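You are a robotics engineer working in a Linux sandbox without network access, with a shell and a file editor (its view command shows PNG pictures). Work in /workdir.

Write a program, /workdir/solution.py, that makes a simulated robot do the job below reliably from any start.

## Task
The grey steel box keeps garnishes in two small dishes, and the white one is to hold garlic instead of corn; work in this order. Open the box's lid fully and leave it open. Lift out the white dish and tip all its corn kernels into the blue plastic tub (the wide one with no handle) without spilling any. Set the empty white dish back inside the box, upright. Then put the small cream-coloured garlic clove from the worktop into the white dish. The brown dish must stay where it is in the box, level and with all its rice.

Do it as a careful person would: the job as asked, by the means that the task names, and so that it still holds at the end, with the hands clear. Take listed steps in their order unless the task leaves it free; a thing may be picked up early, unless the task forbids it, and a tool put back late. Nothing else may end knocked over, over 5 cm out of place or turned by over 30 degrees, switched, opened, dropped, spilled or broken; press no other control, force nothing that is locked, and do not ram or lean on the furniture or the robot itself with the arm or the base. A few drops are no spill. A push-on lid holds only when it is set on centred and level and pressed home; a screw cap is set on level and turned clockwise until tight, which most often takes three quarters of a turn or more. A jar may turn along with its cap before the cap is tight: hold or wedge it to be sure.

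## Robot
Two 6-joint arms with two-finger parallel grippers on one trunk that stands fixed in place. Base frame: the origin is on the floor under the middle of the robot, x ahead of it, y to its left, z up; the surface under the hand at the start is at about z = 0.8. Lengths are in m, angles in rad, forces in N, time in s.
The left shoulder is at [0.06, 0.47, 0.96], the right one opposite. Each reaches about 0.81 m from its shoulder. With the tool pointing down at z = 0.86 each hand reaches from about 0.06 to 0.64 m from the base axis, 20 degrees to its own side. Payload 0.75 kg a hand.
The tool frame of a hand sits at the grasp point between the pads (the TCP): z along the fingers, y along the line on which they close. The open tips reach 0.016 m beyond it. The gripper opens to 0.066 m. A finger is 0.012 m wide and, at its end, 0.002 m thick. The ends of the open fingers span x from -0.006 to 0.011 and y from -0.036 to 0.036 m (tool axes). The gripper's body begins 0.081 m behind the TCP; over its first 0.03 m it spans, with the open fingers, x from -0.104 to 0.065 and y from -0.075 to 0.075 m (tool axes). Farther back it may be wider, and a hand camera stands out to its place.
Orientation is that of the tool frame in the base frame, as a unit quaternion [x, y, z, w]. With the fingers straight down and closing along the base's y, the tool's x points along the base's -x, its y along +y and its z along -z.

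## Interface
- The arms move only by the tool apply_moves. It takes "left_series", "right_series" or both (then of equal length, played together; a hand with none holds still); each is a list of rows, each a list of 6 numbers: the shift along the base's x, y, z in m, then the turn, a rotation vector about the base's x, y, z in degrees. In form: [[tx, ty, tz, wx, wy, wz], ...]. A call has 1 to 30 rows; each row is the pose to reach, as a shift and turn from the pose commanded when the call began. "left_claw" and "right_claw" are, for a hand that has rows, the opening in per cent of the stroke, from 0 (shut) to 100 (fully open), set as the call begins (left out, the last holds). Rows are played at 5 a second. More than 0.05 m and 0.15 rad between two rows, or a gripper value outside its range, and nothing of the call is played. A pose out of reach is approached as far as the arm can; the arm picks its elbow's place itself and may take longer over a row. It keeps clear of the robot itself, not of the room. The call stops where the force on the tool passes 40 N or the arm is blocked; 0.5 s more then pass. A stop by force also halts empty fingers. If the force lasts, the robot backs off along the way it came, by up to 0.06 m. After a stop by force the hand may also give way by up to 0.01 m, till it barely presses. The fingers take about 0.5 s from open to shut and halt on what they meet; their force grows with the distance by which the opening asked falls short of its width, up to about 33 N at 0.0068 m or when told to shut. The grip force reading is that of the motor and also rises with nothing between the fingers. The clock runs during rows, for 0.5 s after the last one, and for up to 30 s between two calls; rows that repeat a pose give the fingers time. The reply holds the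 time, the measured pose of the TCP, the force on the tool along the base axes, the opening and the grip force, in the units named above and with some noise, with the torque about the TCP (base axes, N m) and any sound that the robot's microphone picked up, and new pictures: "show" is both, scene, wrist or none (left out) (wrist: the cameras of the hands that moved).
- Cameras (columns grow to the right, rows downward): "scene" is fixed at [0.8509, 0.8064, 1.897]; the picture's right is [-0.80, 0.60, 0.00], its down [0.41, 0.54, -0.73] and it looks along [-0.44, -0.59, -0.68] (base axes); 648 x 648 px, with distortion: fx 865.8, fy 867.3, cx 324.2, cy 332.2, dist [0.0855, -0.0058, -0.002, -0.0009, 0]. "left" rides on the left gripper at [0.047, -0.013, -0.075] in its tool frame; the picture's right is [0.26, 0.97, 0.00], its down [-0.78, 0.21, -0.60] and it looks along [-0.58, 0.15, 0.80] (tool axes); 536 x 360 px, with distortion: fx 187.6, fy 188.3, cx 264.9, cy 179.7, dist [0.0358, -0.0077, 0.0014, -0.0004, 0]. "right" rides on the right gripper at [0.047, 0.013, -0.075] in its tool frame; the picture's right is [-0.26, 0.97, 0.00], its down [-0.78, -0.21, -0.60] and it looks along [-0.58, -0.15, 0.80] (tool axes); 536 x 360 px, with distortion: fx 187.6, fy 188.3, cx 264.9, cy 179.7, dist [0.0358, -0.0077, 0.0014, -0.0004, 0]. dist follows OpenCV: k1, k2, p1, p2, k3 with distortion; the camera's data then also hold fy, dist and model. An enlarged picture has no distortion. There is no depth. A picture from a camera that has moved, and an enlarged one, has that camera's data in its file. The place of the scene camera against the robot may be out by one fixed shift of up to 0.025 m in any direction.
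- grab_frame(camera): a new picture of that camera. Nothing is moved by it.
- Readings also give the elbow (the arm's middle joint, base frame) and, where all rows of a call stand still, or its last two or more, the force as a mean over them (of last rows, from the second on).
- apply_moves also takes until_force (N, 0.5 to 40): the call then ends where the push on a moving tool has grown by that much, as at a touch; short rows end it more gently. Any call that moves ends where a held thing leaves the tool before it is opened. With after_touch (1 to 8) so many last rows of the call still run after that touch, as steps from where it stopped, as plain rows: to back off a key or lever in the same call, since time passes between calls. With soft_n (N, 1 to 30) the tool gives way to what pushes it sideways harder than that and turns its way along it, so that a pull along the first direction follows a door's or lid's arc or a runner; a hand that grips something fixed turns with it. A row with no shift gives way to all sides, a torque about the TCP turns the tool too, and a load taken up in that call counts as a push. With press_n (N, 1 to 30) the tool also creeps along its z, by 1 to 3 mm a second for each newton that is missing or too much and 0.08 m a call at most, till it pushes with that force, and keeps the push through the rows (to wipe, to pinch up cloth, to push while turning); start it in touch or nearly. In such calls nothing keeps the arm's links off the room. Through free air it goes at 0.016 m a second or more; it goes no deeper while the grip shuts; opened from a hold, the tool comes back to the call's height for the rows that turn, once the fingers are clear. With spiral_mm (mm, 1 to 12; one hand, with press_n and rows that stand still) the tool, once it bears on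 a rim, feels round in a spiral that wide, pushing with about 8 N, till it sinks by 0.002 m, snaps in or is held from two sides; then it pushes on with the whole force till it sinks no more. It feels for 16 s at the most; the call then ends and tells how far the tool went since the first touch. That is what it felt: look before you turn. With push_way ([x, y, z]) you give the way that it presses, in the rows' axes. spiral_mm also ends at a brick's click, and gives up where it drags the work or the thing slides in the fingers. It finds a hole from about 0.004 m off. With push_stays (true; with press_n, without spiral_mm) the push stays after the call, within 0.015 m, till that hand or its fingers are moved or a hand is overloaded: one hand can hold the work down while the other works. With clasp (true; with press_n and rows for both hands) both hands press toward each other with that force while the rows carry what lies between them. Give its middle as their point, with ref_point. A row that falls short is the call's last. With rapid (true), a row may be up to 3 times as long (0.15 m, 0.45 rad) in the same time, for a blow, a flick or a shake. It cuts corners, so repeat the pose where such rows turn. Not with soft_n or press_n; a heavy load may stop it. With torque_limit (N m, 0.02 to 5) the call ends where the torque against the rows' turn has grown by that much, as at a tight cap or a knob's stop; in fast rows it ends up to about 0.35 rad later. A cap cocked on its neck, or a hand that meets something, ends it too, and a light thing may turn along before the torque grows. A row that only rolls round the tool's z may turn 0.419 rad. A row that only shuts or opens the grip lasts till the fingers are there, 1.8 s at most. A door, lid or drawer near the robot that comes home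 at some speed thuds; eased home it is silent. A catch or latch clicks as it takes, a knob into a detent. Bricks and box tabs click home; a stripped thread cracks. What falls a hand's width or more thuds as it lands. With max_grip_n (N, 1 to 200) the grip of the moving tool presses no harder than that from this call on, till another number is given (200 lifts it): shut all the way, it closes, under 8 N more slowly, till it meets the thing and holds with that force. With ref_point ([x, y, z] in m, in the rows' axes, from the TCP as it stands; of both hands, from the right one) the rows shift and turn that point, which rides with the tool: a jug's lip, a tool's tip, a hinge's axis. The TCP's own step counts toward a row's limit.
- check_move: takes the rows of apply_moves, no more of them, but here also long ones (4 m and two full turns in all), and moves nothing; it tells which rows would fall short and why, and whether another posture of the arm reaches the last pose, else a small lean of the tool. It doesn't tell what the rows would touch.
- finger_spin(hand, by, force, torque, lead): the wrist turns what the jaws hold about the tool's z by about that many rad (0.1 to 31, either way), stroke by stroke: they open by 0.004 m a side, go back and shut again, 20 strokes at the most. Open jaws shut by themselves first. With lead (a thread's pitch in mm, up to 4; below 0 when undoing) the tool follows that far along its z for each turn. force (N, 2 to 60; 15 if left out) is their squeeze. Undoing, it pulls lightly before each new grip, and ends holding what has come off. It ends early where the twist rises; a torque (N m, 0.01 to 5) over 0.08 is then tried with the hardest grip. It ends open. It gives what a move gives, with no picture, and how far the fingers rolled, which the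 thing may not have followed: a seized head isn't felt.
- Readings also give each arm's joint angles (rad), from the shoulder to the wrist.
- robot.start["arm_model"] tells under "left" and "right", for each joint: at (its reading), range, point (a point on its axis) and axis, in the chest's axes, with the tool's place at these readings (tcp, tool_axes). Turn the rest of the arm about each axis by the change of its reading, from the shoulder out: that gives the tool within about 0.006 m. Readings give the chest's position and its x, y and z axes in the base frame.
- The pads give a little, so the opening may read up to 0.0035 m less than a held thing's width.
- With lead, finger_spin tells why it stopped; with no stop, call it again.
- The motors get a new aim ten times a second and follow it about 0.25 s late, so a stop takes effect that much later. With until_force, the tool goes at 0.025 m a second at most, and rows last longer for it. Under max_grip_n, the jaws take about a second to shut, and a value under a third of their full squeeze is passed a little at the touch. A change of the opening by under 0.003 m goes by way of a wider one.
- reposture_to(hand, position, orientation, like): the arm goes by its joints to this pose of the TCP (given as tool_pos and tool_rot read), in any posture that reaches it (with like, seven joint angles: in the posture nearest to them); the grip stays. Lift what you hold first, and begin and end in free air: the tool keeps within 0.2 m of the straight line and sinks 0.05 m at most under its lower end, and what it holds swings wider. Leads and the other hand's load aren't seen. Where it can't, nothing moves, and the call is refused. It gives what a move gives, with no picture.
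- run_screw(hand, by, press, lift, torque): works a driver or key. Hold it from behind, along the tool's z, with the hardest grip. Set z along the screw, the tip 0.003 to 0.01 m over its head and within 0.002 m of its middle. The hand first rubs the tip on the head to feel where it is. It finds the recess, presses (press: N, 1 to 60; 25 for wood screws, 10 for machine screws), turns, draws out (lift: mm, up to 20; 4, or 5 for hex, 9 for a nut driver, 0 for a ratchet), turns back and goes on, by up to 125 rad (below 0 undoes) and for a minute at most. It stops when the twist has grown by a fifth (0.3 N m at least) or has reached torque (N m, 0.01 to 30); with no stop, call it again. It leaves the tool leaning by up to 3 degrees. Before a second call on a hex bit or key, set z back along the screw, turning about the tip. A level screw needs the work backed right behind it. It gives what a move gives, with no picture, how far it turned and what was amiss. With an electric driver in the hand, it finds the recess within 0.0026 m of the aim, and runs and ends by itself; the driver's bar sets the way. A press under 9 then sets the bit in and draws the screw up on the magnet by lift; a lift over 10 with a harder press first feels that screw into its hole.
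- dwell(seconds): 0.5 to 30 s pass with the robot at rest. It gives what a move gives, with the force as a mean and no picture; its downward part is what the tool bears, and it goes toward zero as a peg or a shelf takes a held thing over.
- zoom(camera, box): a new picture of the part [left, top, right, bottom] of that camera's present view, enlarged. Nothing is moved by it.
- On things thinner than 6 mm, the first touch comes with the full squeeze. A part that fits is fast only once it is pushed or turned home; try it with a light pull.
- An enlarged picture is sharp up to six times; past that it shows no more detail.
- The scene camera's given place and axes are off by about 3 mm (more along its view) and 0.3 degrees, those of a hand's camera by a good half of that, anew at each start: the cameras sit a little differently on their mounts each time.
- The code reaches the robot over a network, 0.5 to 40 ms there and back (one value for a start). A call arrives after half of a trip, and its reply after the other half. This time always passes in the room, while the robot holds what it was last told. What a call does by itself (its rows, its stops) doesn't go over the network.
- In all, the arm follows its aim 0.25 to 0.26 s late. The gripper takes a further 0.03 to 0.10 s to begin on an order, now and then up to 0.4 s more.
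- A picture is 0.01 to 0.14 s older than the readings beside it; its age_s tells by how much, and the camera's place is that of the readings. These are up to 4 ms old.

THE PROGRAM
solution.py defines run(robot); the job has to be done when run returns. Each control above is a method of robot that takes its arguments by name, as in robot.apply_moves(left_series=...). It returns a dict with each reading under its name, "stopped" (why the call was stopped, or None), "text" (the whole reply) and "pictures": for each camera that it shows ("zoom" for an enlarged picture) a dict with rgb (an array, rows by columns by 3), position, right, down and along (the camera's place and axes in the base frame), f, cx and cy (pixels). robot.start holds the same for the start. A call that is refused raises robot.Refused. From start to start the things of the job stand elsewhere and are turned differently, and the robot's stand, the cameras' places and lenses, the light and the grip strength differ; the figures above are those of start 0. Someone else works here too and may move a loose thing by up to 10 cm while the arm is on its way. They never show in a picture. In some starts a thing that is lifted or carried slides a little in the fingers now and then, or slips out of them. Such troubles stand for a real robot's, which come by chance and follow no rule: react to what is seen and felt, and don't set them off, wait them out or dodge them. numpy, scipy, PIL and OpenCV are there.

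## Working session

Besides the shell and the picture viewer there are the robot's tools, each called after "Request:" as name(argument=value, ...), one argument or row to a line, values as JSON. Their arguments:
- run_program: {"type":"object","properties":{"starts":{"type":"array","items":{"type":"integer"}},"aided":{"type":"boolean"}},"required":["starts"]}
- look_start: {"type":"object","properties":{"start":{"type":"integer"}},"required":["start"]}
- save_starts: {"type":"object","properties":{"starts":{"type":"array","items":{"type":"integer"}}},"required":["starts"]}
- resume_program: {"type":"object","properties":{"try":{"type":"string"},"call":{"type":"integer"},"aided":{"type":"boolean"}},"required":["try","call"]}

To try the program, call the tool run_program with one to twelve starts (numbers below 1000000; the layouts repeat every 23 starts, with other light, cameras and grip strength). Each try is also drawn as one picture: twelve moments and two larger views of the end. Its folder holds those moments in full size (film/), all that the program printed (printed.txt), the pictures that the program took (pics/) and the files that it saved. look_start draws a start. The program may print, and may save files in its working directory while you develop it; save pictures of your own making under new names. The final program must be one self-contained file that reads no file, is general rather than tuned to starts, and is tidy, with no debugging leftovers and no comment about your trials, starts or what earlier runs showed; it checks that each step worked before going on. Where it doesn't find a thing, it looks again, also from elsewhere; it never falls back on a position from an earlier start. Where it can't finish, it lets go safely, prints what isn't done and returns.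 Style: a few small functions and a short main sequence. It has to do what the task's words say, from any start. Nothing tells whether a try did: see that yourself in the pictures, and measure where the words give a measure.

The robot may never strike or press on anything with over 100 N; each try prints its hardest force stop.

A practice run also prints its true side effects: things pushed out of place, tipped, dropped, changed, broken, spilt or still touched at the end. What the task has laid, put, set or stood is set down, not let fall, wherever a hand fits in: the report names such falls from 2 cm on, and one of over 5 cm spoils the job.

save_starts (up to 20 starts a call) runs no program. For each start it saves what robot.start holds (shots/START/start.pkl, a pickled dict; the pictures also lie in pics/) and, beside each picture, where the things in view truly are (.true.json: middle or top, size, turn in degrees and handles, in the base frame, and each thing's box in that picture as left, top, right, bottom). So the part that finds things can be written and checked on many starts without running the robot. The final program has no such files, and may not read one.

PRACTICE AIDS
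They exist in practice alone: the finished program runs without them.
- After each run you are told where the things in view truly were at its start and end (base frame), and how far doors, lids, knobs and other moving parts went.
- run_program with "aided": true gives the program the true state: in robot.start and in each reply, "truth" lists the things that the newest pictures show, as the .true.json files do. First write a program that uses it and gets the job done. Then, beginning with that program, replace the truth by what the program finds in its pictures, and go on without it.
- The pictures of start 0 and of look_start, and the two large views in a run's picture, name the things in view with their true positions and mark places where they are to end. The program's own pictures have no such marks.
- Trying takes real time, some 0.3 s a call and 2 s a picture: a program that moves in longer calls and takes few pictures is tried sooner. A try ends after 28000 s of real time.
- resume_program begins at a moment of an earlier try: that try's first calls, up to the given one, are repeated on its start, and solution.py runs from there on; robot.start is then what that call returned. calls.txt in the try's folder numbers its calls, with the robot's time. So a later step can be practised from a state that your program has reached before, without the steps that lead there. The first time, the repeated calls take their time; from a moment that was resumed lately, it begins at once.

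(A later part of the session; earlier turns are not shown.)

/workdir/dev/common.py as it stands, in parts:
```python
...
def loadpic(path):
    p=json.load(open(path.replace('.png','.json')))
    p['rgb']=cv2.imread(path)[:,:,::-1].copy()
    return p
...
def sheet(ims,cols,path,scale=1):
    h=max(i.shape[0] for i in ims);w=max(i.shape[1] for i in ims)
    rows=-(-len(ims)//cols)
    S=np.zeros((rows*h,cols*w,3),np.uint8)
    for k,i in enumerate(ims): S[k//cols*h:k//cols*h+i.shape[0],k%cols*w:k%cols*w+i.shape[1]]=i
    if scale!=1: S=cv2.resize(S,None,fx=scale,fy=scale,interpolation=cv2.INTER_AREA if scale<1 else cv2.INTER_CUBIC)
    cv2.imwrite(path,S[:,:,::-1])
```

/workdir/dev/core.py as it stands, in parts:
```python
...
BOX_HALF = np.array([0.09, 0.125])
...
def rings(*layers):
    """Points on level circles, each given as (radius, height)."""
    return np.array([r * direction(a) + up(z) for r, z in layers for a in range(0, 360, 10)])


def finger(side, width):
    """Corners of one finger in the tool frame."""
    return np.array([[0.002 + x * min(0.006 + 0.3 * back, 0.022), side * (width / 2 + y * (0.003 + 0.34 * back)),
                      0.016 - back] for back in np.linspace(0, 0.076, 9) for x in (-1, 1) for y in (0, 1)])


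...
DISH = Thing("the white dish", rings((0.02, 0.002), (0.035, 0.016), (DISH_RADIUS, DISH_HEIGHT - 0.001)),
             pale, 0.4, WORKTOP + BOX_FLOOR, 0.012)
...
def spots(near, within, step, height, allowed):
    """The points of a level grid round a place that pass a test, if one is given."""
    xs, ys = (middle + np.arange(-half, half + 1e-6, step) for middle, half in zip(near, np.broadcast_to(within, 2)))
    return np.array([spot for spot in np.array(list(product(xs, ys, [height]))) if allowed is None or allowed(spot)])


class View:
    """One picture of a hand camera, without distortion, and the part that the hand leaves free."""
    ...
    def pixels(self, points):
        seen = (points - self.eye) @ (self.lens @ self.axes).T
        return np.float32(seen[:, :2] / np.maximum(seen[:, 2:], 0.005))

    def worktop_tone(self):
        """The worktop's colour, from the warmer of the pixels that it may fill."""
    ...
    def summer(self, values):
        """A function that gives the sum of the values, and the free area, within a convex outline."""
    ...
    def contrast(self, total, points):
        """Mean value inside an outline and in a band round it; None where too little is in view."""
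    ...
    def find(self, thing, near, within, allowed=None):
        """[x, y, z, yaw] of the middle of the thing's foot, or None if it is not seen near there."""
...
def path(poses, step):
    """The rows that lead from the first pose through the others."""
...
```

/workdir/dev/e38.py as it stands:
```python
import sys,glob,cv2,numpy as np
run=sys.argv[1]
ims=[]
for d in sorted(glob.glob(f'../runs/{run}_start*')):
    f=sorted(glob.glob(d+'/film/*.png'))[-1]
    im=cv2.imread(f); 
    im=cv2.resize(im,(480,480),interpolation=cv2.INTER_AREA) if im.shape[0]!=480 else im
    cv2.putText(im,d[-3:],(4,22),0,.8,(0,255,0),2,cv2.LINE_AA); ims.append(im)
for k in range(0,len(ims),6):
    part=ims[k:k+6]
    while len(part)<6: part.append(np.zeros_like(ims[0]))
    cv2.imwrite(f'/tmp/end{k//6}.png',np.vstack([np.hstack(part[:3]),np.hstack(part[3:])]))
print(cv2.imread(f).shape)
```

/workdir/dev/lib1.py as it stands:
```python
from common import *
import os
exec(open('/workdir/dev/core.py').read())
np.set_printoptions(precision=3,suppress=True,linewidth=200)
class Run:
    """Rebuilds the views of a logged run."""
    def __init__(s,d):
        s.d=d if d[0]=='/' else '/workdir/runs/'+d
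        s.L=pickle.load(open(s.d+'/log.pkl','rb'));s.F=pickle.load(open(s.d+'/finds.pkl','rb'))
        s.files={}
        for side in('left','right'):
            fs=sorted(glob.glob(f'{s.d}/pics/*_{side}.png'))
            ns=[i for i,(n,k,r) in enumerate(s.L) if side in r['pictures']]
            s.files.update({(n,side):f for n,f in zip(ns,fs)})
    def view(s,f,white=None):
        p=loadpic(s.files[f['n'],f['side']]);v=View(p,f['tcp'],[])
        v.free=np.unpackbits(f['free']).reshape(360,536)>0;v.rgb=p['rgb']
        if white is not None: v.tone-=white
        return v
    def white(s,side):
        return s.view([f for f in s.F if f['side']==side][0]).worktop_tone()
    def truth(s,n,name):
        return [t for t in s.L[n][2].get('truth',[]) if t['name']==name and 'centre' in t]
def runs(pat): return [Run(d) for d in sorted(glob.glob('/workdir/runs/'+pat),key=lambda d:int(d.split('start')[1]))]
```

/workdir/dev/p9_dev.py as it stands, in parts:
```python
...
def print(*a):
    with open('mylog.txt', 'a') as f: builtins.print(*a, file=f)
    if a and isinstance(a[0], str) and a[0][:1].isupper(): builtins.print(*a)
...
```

```bash
cd /workdir/dev && python e38.py 043 && cat w7.py && cat w8.py && ls ../runs | tail -15
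```

```text
(400, 640, 3)
from lib1 import *
import sys
# last hand picture of each run: the box from above after the garlic was placed
def last_views(d):
    fs=sorted(glob.glob(d+'/pics/*_left.png'));out=[]
    for f in fs:
        p=json.load(open(f.replace('.png','.json')));e=np.array(p['position']);out.append((f,e,np.array(p['along'])))
    return out
ims=[]
for d in sys.argv[1:]:
    d='/workdir/runs/'+d
    V=last_views(d)
    # the pair of left looks above the dish that precedes the last pair of looks above the tub
    pairs=[i for i in range(1,len(V)) if norm(V[i][1]-V[i-1][1])<.002]
    tub=[i for i in pairs if V[i][1][1]>.09 and V[i][1][2]>1.07][-1]
    i=[i for i in pairs if i<tub][-1]
    a=cv2.imread(V[i][0])[:170,70:370,::-1].copy();cv2.putText(a,d[-3:],(4,16),0,.6,(0,255,0),2);ims.append(a)
sheet(ims,5,'/tmp/a.png')
from lib1 import *
import sys
KERNEL=Thing("k",rings((0.003,0.001),(0.0055,0.003),(0.003,0.006)),yellow_outside_tub,0.05,WORKTOP+.002,0.004,0.0007)
def peaks(v,near,within,ok,n=8):
    total=v.summer(KERNEL.colour(*v.tone.transpose(2,0,1)));S=spots(near,within,.004,KERNEL.foot,ok)
    c=np.array([(lambda m:m[0]-m[1] if m else 0)(v.contrast(total,KERNEL.shape+s)) for s in S]);out=[]
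    for _ in range(n):
        k=c.argmax();out.append((c[k],S[k]));c[norm(S-S[k],axis=1)<.012]=0
    return out
def job(a):
    d,pos=a;r=Run(d);res=[]
    # looks after the last pour: dish from above, tub from above, wide garlic look, close garlic look
    F=[f for f in r.F if f['side']=='left'];g=[i for i,f in enumerate(F) if f['thing']=='the garlic'][0]
    for f in (F[g-1],F[g-2],F[g+1]):
        al=[t for (_,_,q) in r.L[:f['n']+1] for t in q.get('truth',[]) if 'centre' in t]
        last=lambda nm:np.array([t['centre'] for t in al if t['name']==nm][-1])
        box,tub,gar=last('cash box'),last('plastic tub'),last('garlic clove')
        ok=lambda s:norm(s[:2]-gar[:2])>.035 and norm(s[:2]-box[:2]-[0,-.06])>.06 and norm(s[:2]-box[:2]-[0,.057])>.04 and norm(s[:2]-tub[:2])>.05
        v=r.view(f,f['white']);P=peaks(v,[.38,.05],(.15,.26),ok,8 if pos else 1)
        im=cv2.undistort(v.rgb,v.lens,np.array([0.0358,-0.0077,0.0014,-0.0004,0]))
        for c,s in P:
            u=tuple(np.int32(v.pixels(s[None])[0]));cv2.circle(im,u,10,(0,255,0),1);cv2.putText(im,'%d'%(c*100),(u[0]+10,u[1]),0,.4,(0,0,255),1)
        res.append((d[-3:],f['n'],[round(float(c),2) for c,s in P],np.round(P[0][1][:2]-box[:2],2).tolist(),im[:170,60:480]))
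    return res
if __name__=='__main__':
    from multiprocessing import Pool
    A=[('041_start219',1),('042_start208',1)]+[(d.split('/')[-1],0) for d in glob.glob('/workdir/runs/037_start*')]
    R=Pool().map(job,A)
    for res in R[:2]:
        for x in res: print(x[:3])
    N=sorted([x for res in R[2:] for x in res],key=lambda x:-x[2][0]);print([(x[0],x[2][0],x[3]) for x in N[:14]],N[len(N)//2][2])
    sheet([x[4] for res in R[:2] for x in res]+[x[4] for x in N[:3]],3,'/tmp/a.png',1.2)
042_start214
042_start217
042_start221
043_start224
043_start225
043_start226
043_start227
043_start228
043_start229
043_start230
043_start231
043_start232
043_start233
043_start234
043_start235
```

View /tmp/end0.png

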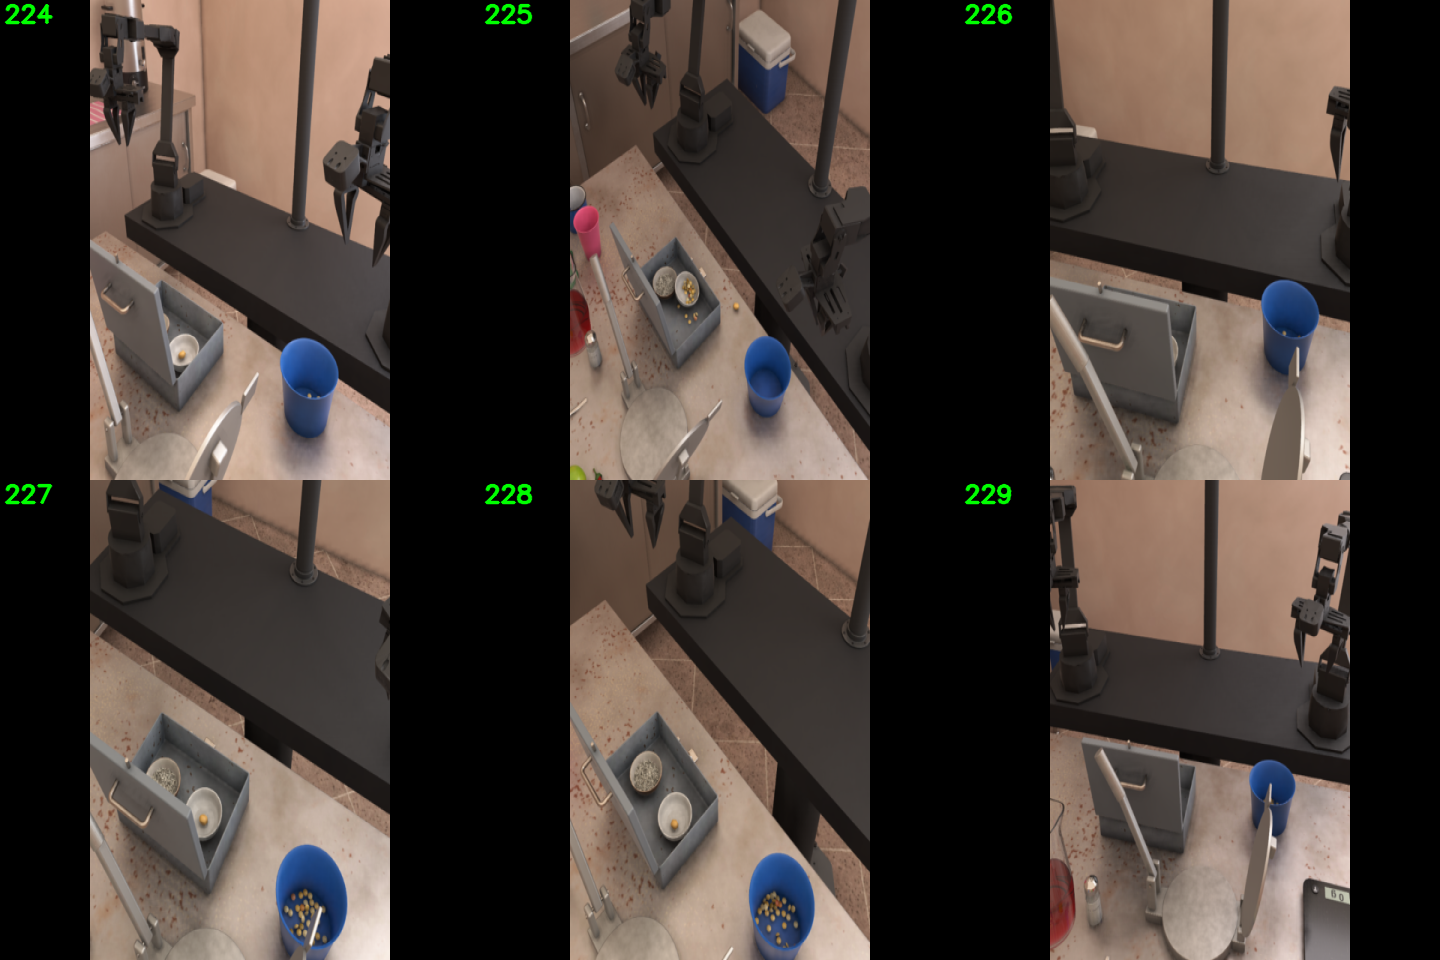

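View /tmp/end1.png

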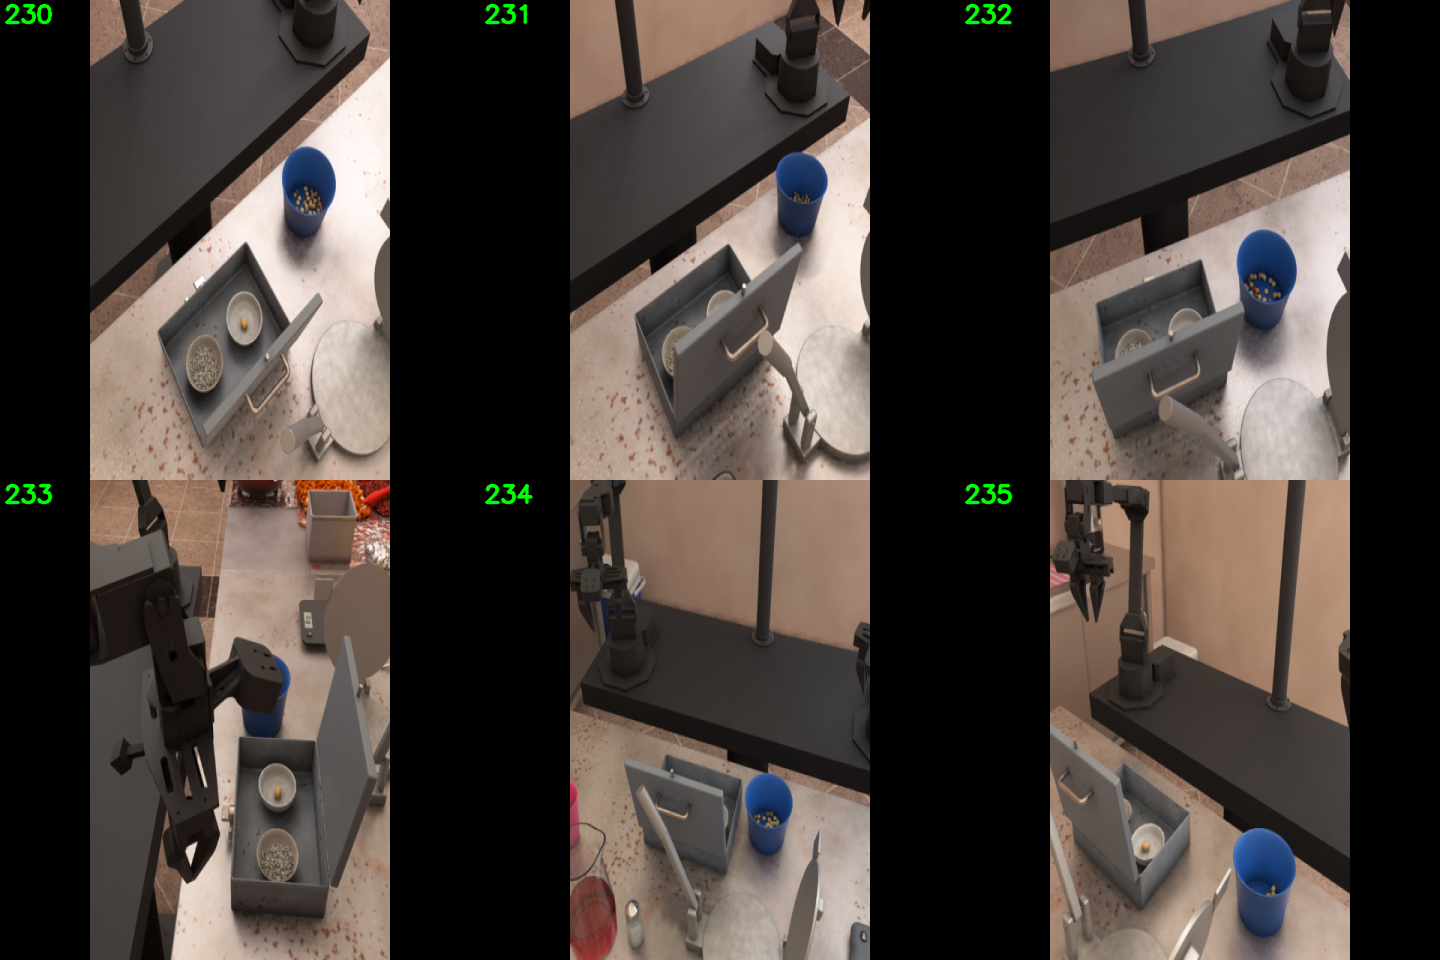

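```bash
cd /workdir/dev && cat mk.sh res.sh && cat p8_practice.py && cat p9_dev.py && cat lib1.py && cat ed.py && ls ../runs | grep -E "start(219|222|225|230)" && cat p1_see.py p2_hand.py p3_job.py | cmp - core_043.py && echo parts_same
```

```text
cd /workdir/dev; cat p1_see.py p2_hand.py p3_job.py > core.py; cat core.py p9_dev.py > ../solution.py; python -m pyflakes core.py 2>/dev/null
sh /workdir/dev/mk.sh; sed -i "s/^_RESUME = None/_RESUME = $1/" /workdir/solution.py

# practice: set the dish on the worktop instead of finishing the pour, then look round and stop
_pour = pour
class _End(Exception): pass
def pour(hand, pinch, job):
    if _S.get('placed'): return _pour(hand, pinch, job)
    _S['placed'] = 1
    rng = np.random.default_rng(int(job.tub[0]*1e5))
    if rng.random() < 0.4: _pour(hand, pinch, job); hand.move(raised(hand.berth, CARRY))
    body = np.vstack([gripper(0.02), hand.load])
    garlic = [t['centre'] for _, _, q in hand.robot.log for t in q.get('truth', []) if t['name'] == 'garlic clove'][-1]
    for k in range(900):
        spot = np.array([rng.uniform(0.35 if k < 450 else 0.28, 0.48), rng.uniform(job.box[1], job.tub[1]+0.03), WORKTOP])
        pose = shifted(pinch, spot)
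        if hand.reaches(pose, raised(pose, CARRY)) and clearance([pose, raised(pose, .05)], body, job.box, [(TUB, job.tub)]) > 0.006 and norm(spot[:2]-garlic[:2]) > .055 and np.any(np.abs(spot[:2]-job.box[:2]) > BOX_HALF+.05): break
    print('Placed', spot)
    hand.berth = pose; hand.set_down()
    if _LOOK_ONLY:
        near = (job.home + job.tub) / 2 - [0.04, 0, 0, 0]
        for p, d in [(near[:2]+s, .15) for s in ((0, 0), (-0.06, 0), (0.07, 0), (-0.03, 0.12), (-0.03, -0.12))] + [(spot[:2], .15), (spot[:2], .08)]:
            hand.travel(hand.vantage(np.r_[p, .83], d), opening=FULL_OPENING); hand.look().find(DISH_ON_WORKTOP, spot, 0.024)
        pickle.dump(job.__dict__, open('job.pkl', 'wb'))
        raise _End()
    raise Failure('practice')


# ================= dev wrapper
import pickle, builtins, traceback
np.set_printoptions(precision=4, suppress=True, linewidth=200)
def print(*a):
    with open('mylog.txt', 'a') as f: builtins.print(*a, file=f)
    if a and isinstance(a[0], str) and a[0][:1].isupper(): builtins.print(*a)
class Rec:
    def __init__(s, robot):
        s.r = robot; s.log = [('start', {}, robot.start)]; s.start = robot.start; s.Refused = robot.Refused
    def __getattr__(s, n):
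        def f(**k):
            rep = getattr(s.r, n)(**k); s.log.append((n, k, rep)); _S['n'] = len(s.log)-1; _S['rep'] = rep; return rep
        return f
    def save(s):
        out = []
        for n, k, rep in s.log:
            rep = dict(rep); rep['pictures'] = {c: {a: b for a, b in p.items() if a != 'rgb'} for c, p in (rep.get('pictures') or {}).items()}
            out.append((n, k, rep))
        pickle.dump(out, open('log.pkl', 'wb')); pickle.dump(_S['finds'], open('finds.pkl', 'wb'))
_S = {'n': 0, 'finds': []}
_run, _move, _find, _look = run, Hand.move, View.find, Hand.look
def _m(s, *p, **k):
    try: return _move(s, *p, **k)
    finally:
        r = _S['rep']
        print(_S['n'], s.side[0], 't%.0f' % r['t'], 'to', np.round(p[-1][:3], 4), np.round(p[-1][3:]), 'err', ((s.position-p[-1][:3])*1000).round(1), 'F', np.round(r[s.side+'_ft_force']), 'w', s.width, r['stopped'] or '', 'REACH '+r['text'].split('out of reach')[1][:150] if 'out of reach' in r['text'] else '')
def _l(s):
    v = _look(s); v.n = _S['n']; v.white = s.white; v.side = s.side; v.truth = _S['rep'].get('truth'); v.last = None
    v.im = (np.exp(v.tone+s.white)-4).clip(0, 255).astype(np.uint8); v.im[~v.free] //= 2
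    cv2.imwrite('v%03d.jpg' % v.n, v.im[:240, :, ::-1]); return v
def _f(v, thing, near, within, *a, **k):
    v.last = None; r = _find(v, thing, near, within, *a, **k)
    if v.last: cv2.polylines(v.im, [cv2.convexHull(np.int32(np.clip(v.pixels(v.last[2]), -3000, 3000)*16))], True, (0, 255, 0) if r is not None else (255, 0, 0), 1, cv2.LINE_AA, 4)
    cv2.imwrite('v%03d.jpg' % v.n, v.im[:240, :, ::-1])
    nm = {'the box': 'cash box', 'the tub': 'plastic tub', 'the garlic': 'garlic clove'}.get(thing.name, 'dip dish')
    T = [np.r_[t['centre'][:2], t['foot_top_z'][0]] for t in (v.truth or []) if t['name'] == nm and 'centre' in t]
    e = None if r is None or not T else (min((r[:3]-t for t in T), key=norm)*1000).round(1)
    print('  see', v.n, v.side[0], thing.name, r, 'vs truth', e, v.last and np.round([v.last[0], *(v.last[1] or (0,0))], 2).tolist())
    _S['finds'].append(dict(n=v.n, thing=thing.name, near=near, within=within, r=r, white=v.white, free=np.packbits(v.free), tcp=v.tcp, side=v.side))
    return r
_fit, _con = View.fit, View.contrast
def _ft(v, *a):
    r = _fit(v, *a); v.pts = r[1]; return r
def _c(v, total, points):
    m = _con(v, total, points)
    if points is getattr(v, 'pts', None): v.last = (0, m, points)
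    return m
View.fit, View.contrast = _ft, _c
_best, _ya = best_of, View.yellow_area
def best_of(options, what):
    if options: m = max(options, key=lambda o: o[0]); print('best', what, round(m[0]*1000, 1), [m[1][0].side]+[np.round(x, 3) for x in m[1][1:]] if isinstance(m[1], tuple) else np.round(m[1], 3))
    return _best(options, what)
def _y(v, d, m):
    a = _ya(v, d, m); print('yellow', round(a*1e6)); return a
View.yellow_area = _y
_glide, _grip, _play = Hand.glide, Hand.grip, Hand.play
def _p(s, rows, **k):
    p0 = s.pose[:3]-s.position
    r = _play(s, rows, **k); _S.setdefault('steps', []).append(((s.position-rows[-1][:3]+p0)*1000).round().astype(int).tolist())
    if r[1]: print('Stop', _S['n'], r[1][:62]) if 0 else print('stop', _S['n'], r[1][:70])
    return r
def _g(s, pose, **k):
    _S['steps'] = []; r = _glide(s, pose, **k)
    print(_S['n'], s.side[0], 'glide', np.round(pose[:3], 4), 'err', ((s.position-pose[:3])*1000).round(1), 'w', s.width, str(_S['steps']).replace(' ', '').replace('],[', ' ')); return r
def _gr(s, o, **k):
    p = s.position; _grip(s, o, **k); print(_S['n'], s.side[0], 'grip', round(o, 3), 'w', s.width, 'moved', ((s.position-p)*1000).round(1))
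Hand.glide, Hand.grip, Hand.play = _g, _gr, _p
np.set_printoptions(legacy="1.25")
Hand.move, View.find, Hand.look = _m, _f, _l
_RESUME = None
def run(robot):
    robot = Rec(robot)
    if _RESUME:
        global open_lid
        robot.start = dict(robot.start, arm_model={s: {'point': [0, [.06, y, 0]]} for s, y in (('left', .47), ('right', -.47))})
        robot.start['chest position'] = [0, 0, .96]
        _S['rep'] = robot.start
        def open_lid(left, right, job):
            job.box = np.array([0, -1, 0, _RESUME[3]]); note_home(job, np.array(_RESUME))
        _init = Hand.__init__
        def init(s, robot, side):
            _init(s, robot, side); h, p, r = s.rotation.as_euler('ZYZ', degrees=True)
            if side == 'left' and p < 175 and abs(r-40) > 90: h, p, r = h+180, 360-p, (r+360) % 360-180
            h -= 360*np.round((h-r+60)/360); s.pose = np.r_[s.position, h, 180-p, r]
        Hand.__init__ = init
        if len(_RESUME) > 4:
            h = Hand(robot, 'left'); h.move(h.pose + _RESUME[4]); del _RESUME[4:]
            robot.start = dict(robot.start, **{k: v for k, v in _S['rep'].items() if k.startswith('left')})
    try: _run(robot)
    except Exception: builtins.print(traceback.format_exc()[-700:])
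    finally: robot.save()
from common import *
import os
exec(open('/workdir/dev/core.py').read())
np.set_printoptions(precision=3,suppress=True,linewidth=200)
class Run:
    """Rebuilds the views of a logged run."""
    def __init__(s,d):
        s.d=d if d[0]=='/' else '/workdir/runs/'+d
        s.L=pickle.load(open(s.d+'/log.pkl','rb'));s.F=pickle.load(open(s.d+'/finds.pkl','rb'))
        s.files={}
        for side in('left','right'):
            fs=sorted(glob.glob(f'{s.d}/pics/*_{side}.png'))
            ns=[i for i,(n,k,r) in enumerate(s.L) if side in r['pictures']]
            s.files.update({(n,side):f for n,f in zip(ns,fs)})
    def view(s,f,white=None):
        p=loadpic(s.files[f['n'],f['side']]);v=View(p,f['tcp'],[])
        v.free=np.unpackbits(f['free']).reshape(360,536)>0;v.rgb=p['rgb']
        if white is not None: v.tone-=white
        return v
    def white(s,side):
        return s.view([f for f in s.F if f['side']==side][0]).worktop_tone()
    def truth(s,n,name):
        return [t for t in s.L[n][2].get('truth',[]) if t['name']==name and 'centre' in t]
def runs(pat): return [Run(d) for d in sorted(glob.glob('/workdir/runs/'+pat),key=lambda d:int(d.split('start')[1]))]
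def sub(f,a,b):
    s=open(f).read(); assert s.count(a)==1,(f,a,s.count(a)); open(f,'w').write(s.replace(a,b))
039_start219
039_start222
040_start219
041_start219
043_start225
043_start230
parts_same
```

```bash
cd /workdir/runs && grep -l "slipped out" */printed.txt | while read f; do echo "$f: $(grep -c 'slipped out' $f) :: $(grep -E 'Trouble|Not done|Warn' $f | cut -c1-60 | sort | uniq -c | tr '\n' ';' | cut -c1-230)"; done
```

```text
016_start100/printed.txt: 1 ::       1 Not done: empty the white dish into the tub; put the garlic ;      2 Trouble: the white dish was not found;      1 Trouble: what the left hand held slipped out;
027_start109/printed.txt: 1 ::       1 Trouble: what the left hand held slipped out;
029_start112/printed.txt: 1 ::       1 Trouble: the garlic is no longer where it was;      1 Trouble: what the left hand held slipped out;
029_start113/printed.txt: 1 ::       1 Not done: empty the white dish into the tub; put the garlic ;      1 Trouble: the fingers did not get down to the dish;      1 Trouble: the left hand was held up (stopped in row 9 (left h;      1 Trouble: the white dish is
029_start121/printed.txt: 1 ::       1 Trouble: what the right hand held slipped out;
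031_start113/printed.txt: 2 ::       1 Not done: empty the white dish into the tub; put the garlic ;      3 Trouble: the white dish is not back in the box and empty;      2 Trouble: what the left hand held slipped out;
035_start124/printed.txt: 1 ::       1 Trouble: the tub does not stand still;      1 Trouble: what the left hand held slipped out;
035_start127/printed.txt: 2 ::       1 Not done: put the garlic into the white dish;      2 Trouble: the garlic is no longer where it was;      4 Trouble: the garlic was missed;      1 Trouble: the white dish lies upside down;      2 Trouble: what the right han
035_start128/printed.txt: 1 ::       1 Trouble: the garlic is no longer where it was;      1 Trouble: what the left hand held slipped out;
035_start131/printed.txt: 2 ::       1 Trouble: the fingers did not get down to the dish;      1 Trouble: the white dish is not back in the box and empty;      2 Trouble: what the left hand held slipped out;
035_start132/printed.txt: 1 ::       1 Trouble: what the left hand held slipped out;
036_start124/printed.txt: 1 ::       1 Trouble: the garlic is no longer where it was;      1 Trouble: what the left hand held slipped out;
036_start127/printed.txt: 1 ::       1 Trouble: what the right hand held slipped out;
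036_start142/printed.txt: 1 ::       1 Trouble: the garlic is no longer where it was;      1 Trouble: what the left hand held slipped out;
036_start145/printed.txt: 1 ::       1 Trouble: the garlic is no longer where it was;      1 Trouble: what the right hand held slipped out;
037_start134/printed.txt: 1 ::       1 Trouble: what the right hand held slipped out;
037_start143/printed.txt: 1 ::       1 Trouble: the garlic is no longer where it was;      1 Trouble: what the left hand held slipped out;
037_start144/printed.txt: 1 ::       1 Trouble: what the right hand held slipped out;
037_start146/printed.txt: 1 ::       1 Trouble: what the left hand held slipped out;
038_start205/printed.txt: 1 ::       1 Trouble: the garlic is no longer where it was;      1 Trouble: the white dish is not back in the box and empty;      1 Trouble: what the left hand held slipped out;
038_start206/printed.txt: 1 ::       1 Trouble: what the left hand held slipped out;
039_start216/printed.txt: 2 ::       2 Trouble: what the right hand held slipped out;
039_start219/printed.txt: 1 ::       1 Not done: empty the white dish into the tub; put the garlic ;      4 Trouble: the white dish is no longer where it was;      3 Trouble: the white dish was not found standing upright;      1 Trouble: what the left hand held
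039_start220/printed.txt: 1 ::       1 Trouble: what the left hand held slipped out;
039_start222/printed.txt: 2 ::       2 Trouble: the white dish is not back in the box and empty;      2 Trouble: what the left hand held slipped out;
040_start207/printed.txt: 1 ::       1 Trouble: what the left hand held slipped out;
040_start219/printed.txt: 1 ::       1 Trouble: what the left hand held slipped out;
042_start208/printed.txt: 1 ::       1 Trouble: practice;      1 Trouble: the garlic is no longer where it was;      1 Trouble: what the left hand held slipped out;
042_start214/printed.txt: 1 ::       1 Trouble: practice;      1 Trouble: the garlic slipped out;
043_start225/printed.txt: 2 ::       1 Not done: empty the white dish into the tub; put the garlic ;      2 Trouble: the dish's rim was missed;      4 Trouble: the white dish is no longer where it was;      2 Trouble: what the left hand held slipped out;
043_start227/printed.txt: 1 ::       1 Trouble: the garlic slipped out;
043_start230/printed.txt: 2 ::       1 Trouble: the white dish is not back in the box and empty;      2 Trouble: what the left hand held slipped out;
```

```bash
cd /workdir/dev && cat common.py | head -40; cat > w9.py <<'EOF'
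from lib1 import *
ims=[]
for d,ks in (('039_start222',None),('043_start225',None)):
    fs=sorted(glob.glob(f'/workdir/runs/{d}/pics/*_left.png'))
    print(d,len(fs))
    for f in fs[7:31]:
        a=cv2.imread(f)[:200,70:370,::-1].copy();cv2.putText(a,d[-3:]+' '+os.path.basename(f)[:3],(4,16),0,.5,(0,255,0),1);ims.append(a)
    sheet(ims,6,'/tmp/s%s.png'%d[-3:]); ims=[]
EOF
python w9.py
```

```text
import json,pickle,glob,numpy as np,cv2
from scipy.spatial.transform import Rotation as Rot
def truth(s):
    T={}
    for f in glob.glob(f'/workdir/shots/{s}/pics/*.true.json'):
        for t in json.load(open(f))['things']: T[t['name']]=t
    return T
def start(s): return pickle.load(open(f'/workdir/shots/{s}/start.pkl','rb'))
def loadpic(path):
    p=json.load(open(path.replace('.png','.json')))
    p['rgb']=cv2.imread(path)[:,:,::-1].copy()
    return p
def proj(p,X):
    X=np.atleast_2d(np.asarray(X,float))
    R=np.array([p['right'],p['down'],p['along']])
    c=(X-np.array(p['position']))@R.T
    K=np.array([[p['f'],0,p['cx']],[0,p.get('fy',p['f']),p['cy']],[0,0,1]])
    return cv2.projectPoints(c,np.zeros(3),np.zeros(3),K,np.array(p.get('dist',np.zeros(5)),float))[0][:,0]
def sheet(ims,cols,path,scale=1):
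    h=max(i.shape[0] for i in ims);w=max(i.shape[1] for i in ims)
    rows=-(-len(ims)//cols)
    S=np.zeros((rows*h,cols*w,3),np.uint8)
    for k,i in enumerate(ims): S[k//cols*h:k//cols*h+i.shape[0],k%cols*w:k%cols*w+i.shape[1]]=i
    if scale!=1: S=cv2.resize(S,None,fx=scale,fy=scale,interpolation=cv2.INTER_AREA if scale<1 else cv2.INTER_CUBIC)
    cv2.imwrite(path,S[:,:,::-1])
039_start222 42
043_start225 50
```

View /tmp/s222.png

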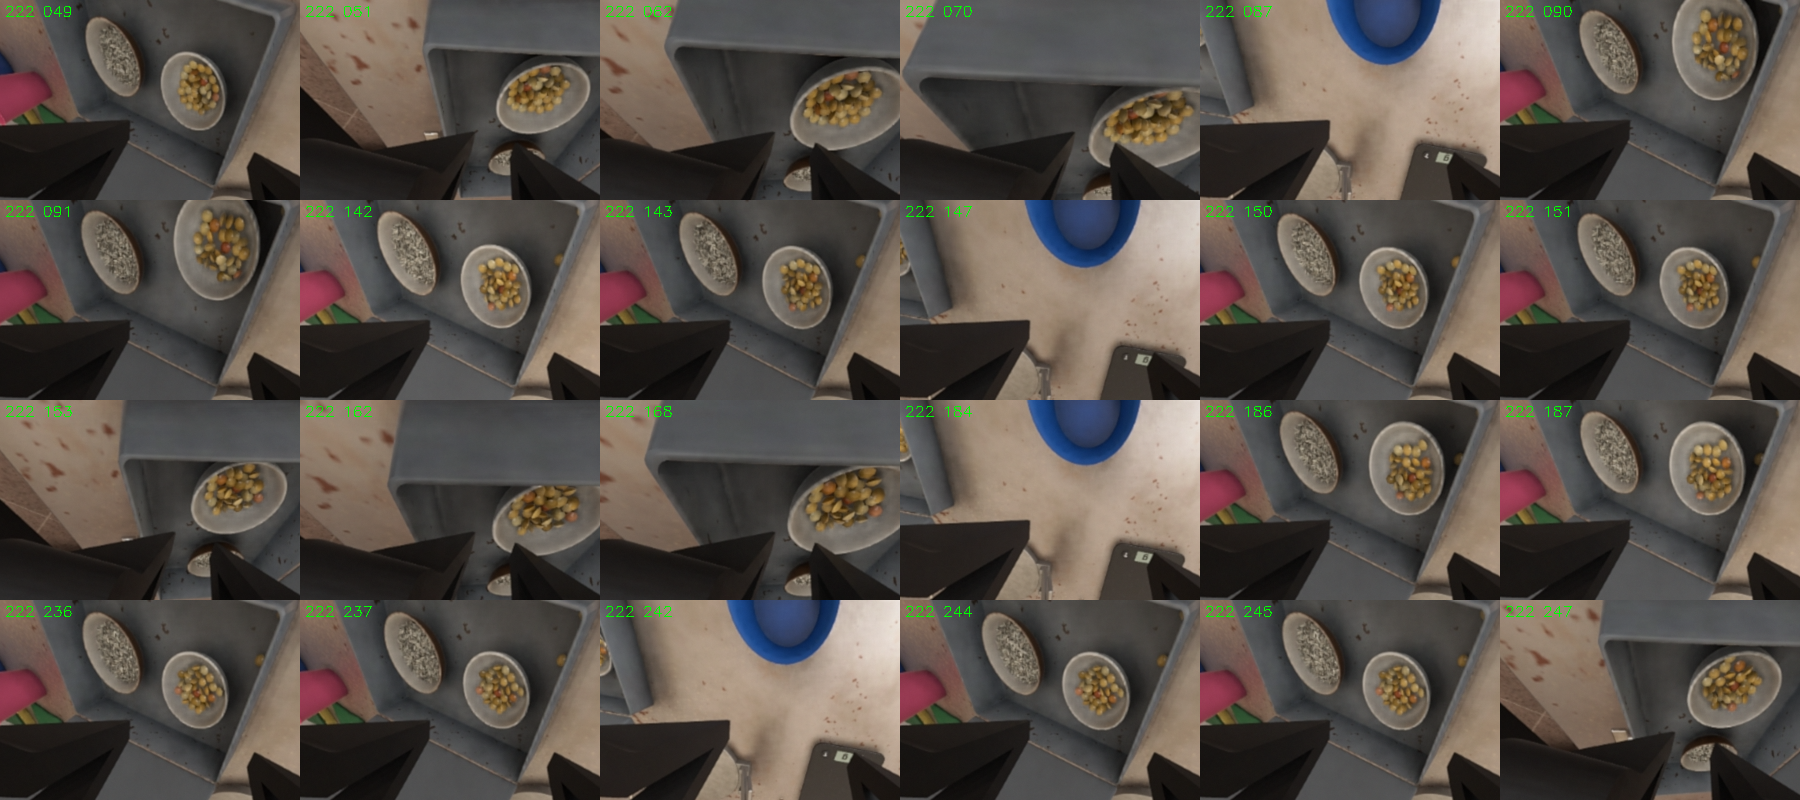

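View /tmp/s225.png

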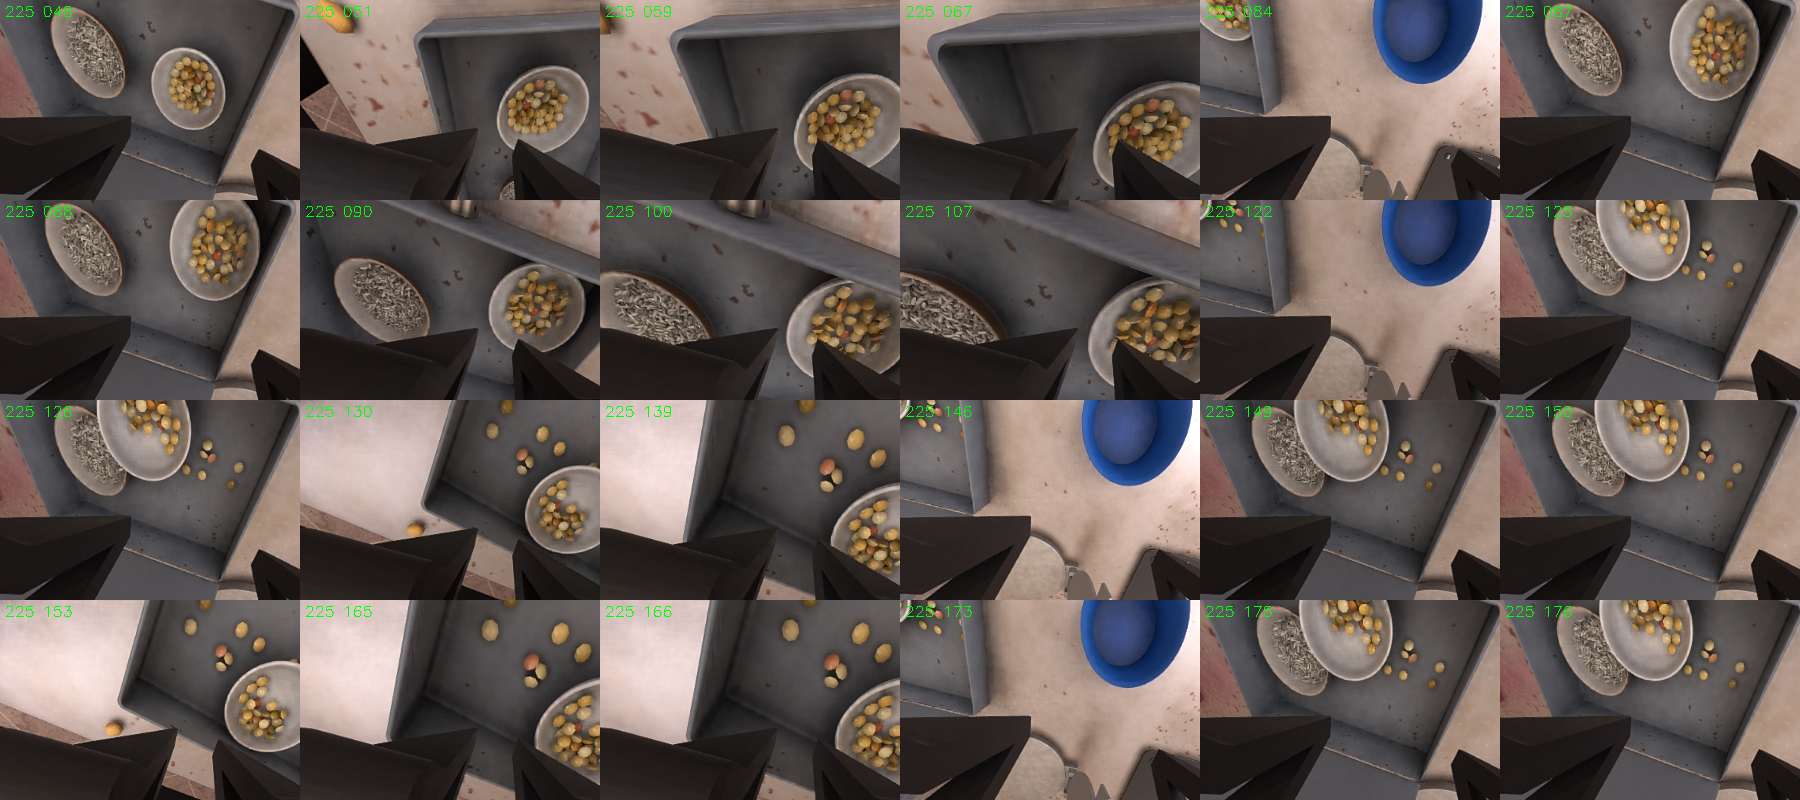

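```bash
cd /workdir/dev && cat > w10.py <<'EOF'
from lib1 import *
def warm(r,g,b): return np.clip(r-b+0.1,0,0.5)
CAM=np.array([0.047,-0.013,-0.075])
def mkview(f,white=None):
    p=loadpic(f);A=np.array([p['right'],p['down'],p['along']])
    T=np.array([[0.26,0.97,0],[-0.78,0.21,-0.6],[-0.58,0.15,0.8]]);R=Rotation.from_matrix(A.T@T)
    tcp=np.array(p['position'])-R.apply(CAM)
    v=View(p,tcp,[R.apply(finger(s,.066))+tcp for s in(-1,1)]);v.rgb=p['rgb']
    if white is not None: v.tone-=white
    return v
SH=rings((0.0025,0.0005),(0.005,0.002),(0.0025,0.0035))
def peaks(v,col,S,n):
    total=v.summer(col(*v.tone.transpose(2,0,1)))
    c=np.array([(lambda m:m[0]-m[1] if m else 0)(v.contrast(total,SH+s)) for s in S]);out=[]
    for _ in range(n):
        k=c.argmax();out.append((c[k],S[k]));c[norm(S-S[k],axis=1)<.009]=0
    return out
def job(a):
    d,pic,n=a;d='/workdir/runs/'+d
    fs=sorted(glob.glob(d+'/pics/*_left.png'));white=mkview(fs[1]).worktop_tone()
    v0=mkview(fs[7],white);home=v0.find(DISH,[.45,-.03],(.06,.1))
    if home is None: return None
    box=home[:3]+[0,-.057,0]
    if pic is None:
        V=[np.array(json.load(open(f.replace('.png','.json')))['position']) for f in fs]
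        pairs=[i for i in range(1,len(V)) if norm(V[i]-V[i-1])<.002];tub=[i for i in pairs if V[i][1]>.09 and V[i][2]>1.07][-1]
        f=fs[[i for i in pairs if i<tub][-1]]
    else: f=d+'/pics/%03d_left.png'%pic
    v=mkview(f,white);dish=v.find(DISH,home,.048);dish=home if dish is None else dish
    ok=lambda s:norm(s[:2]-dish[:2])>.04 and norm(s[:2]-box[:2]+[0,.057])>.045
    S=spots(box,BOX_HALF-.002,.004,.804,ok)
    R={c.__name__:peaks(v,c,S,n) for c in(pale,yellow,warm)}
    im=cv2.undistort(v.rgb,v.lens,np.array([0.0358,-0.0077,0.0014,-0.0004,0]))
    for nm,col in(('pale',(0,255,0)),('warm',(255,0,0))):
        for c,s in R[nm]: cv2.circle(im,tuple(np.int32(v.pixels(s[None])[0])),9 if nm=='pale' else 11,col,1)
    return d[-3:],{k:[round(float(c),2) for c,s in P] for k,P in R.items()},im[:200,70:370]
if __name__=='__main__':
    from multiprocessing import Pool
    A=[('039_start222',142,2),('039_start222',237,2),('043_start225',125,9)]+[(d.split('/')[-1],None,1) for d in sorted(glob.glob('/workdir/runs/03[89]_start*')+glob.glob('/workdir/runs/043_start*')) if d[-3:] not in('219','222','225')]
    R=[r for r in Pool().map(job,A) if r]
    for r in R[:3]: print(r[:2])
    for k in('pale','yellow','warm'): print(k,sorted([(r[1][k][0],r[0]) for r in R[3:]])[::-1][:8])
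    sheet([r[2] for r in R[:3]+sorted(R[3:],key=lambda r:-r[1]['warm'][0])[:3]+sorted(R[3:],key=lambda r:-r[1]['pale'][0])[:2]],4,'/tmp/a.png',1.2)
EOF
time python w10.py
```

```text
('222', {'pale': [0.27, 0.26], 'yellow': [0.14, 0.01], 'warm': [0.21, 0.11]})
('222', {'pale': [0.26, 0.26], 'yellow': [0.19, 0.01], 'warm': [0.28, 0.11]})
('225', {'pale': [0.42, 0.35, 0.31, 0.22, 0.22, 0.22, 0.21, 0.19, 0.19], 'yellow': [0.19, 0.19, 0.15, 0.13, 0.1, 0.07, 0.06, 0.05, 0.0], 'warm': [0.27, 0.22, 0.17, 0.15, 0.1, 0.09, 0.09, 0.03, 0.02]})
pale [(0.28, '229'), (0.28, '220'), (0.28, '214'), (0.27, '234'), (0.27, '232'), (0.27, '228'), (0.27, '227'), (0.27, '226')]
yellow [(0.03, '217'), (0.02, '227'), (0.02, '226'), (0.02, '218'), (0.02, '206'), (0.02, '203'), (0.01, '229'), (0.01, '204')]
warm [(0.13, '227'), (0.12, '204'), (0.1, '217'), (0.07, '229'), (0.07, '206'), (0.07, '203'), (0.06, '230'), (0.06, '226')]
real	1m14.570s
user	2m12.062s
sys	0m1.457s
```

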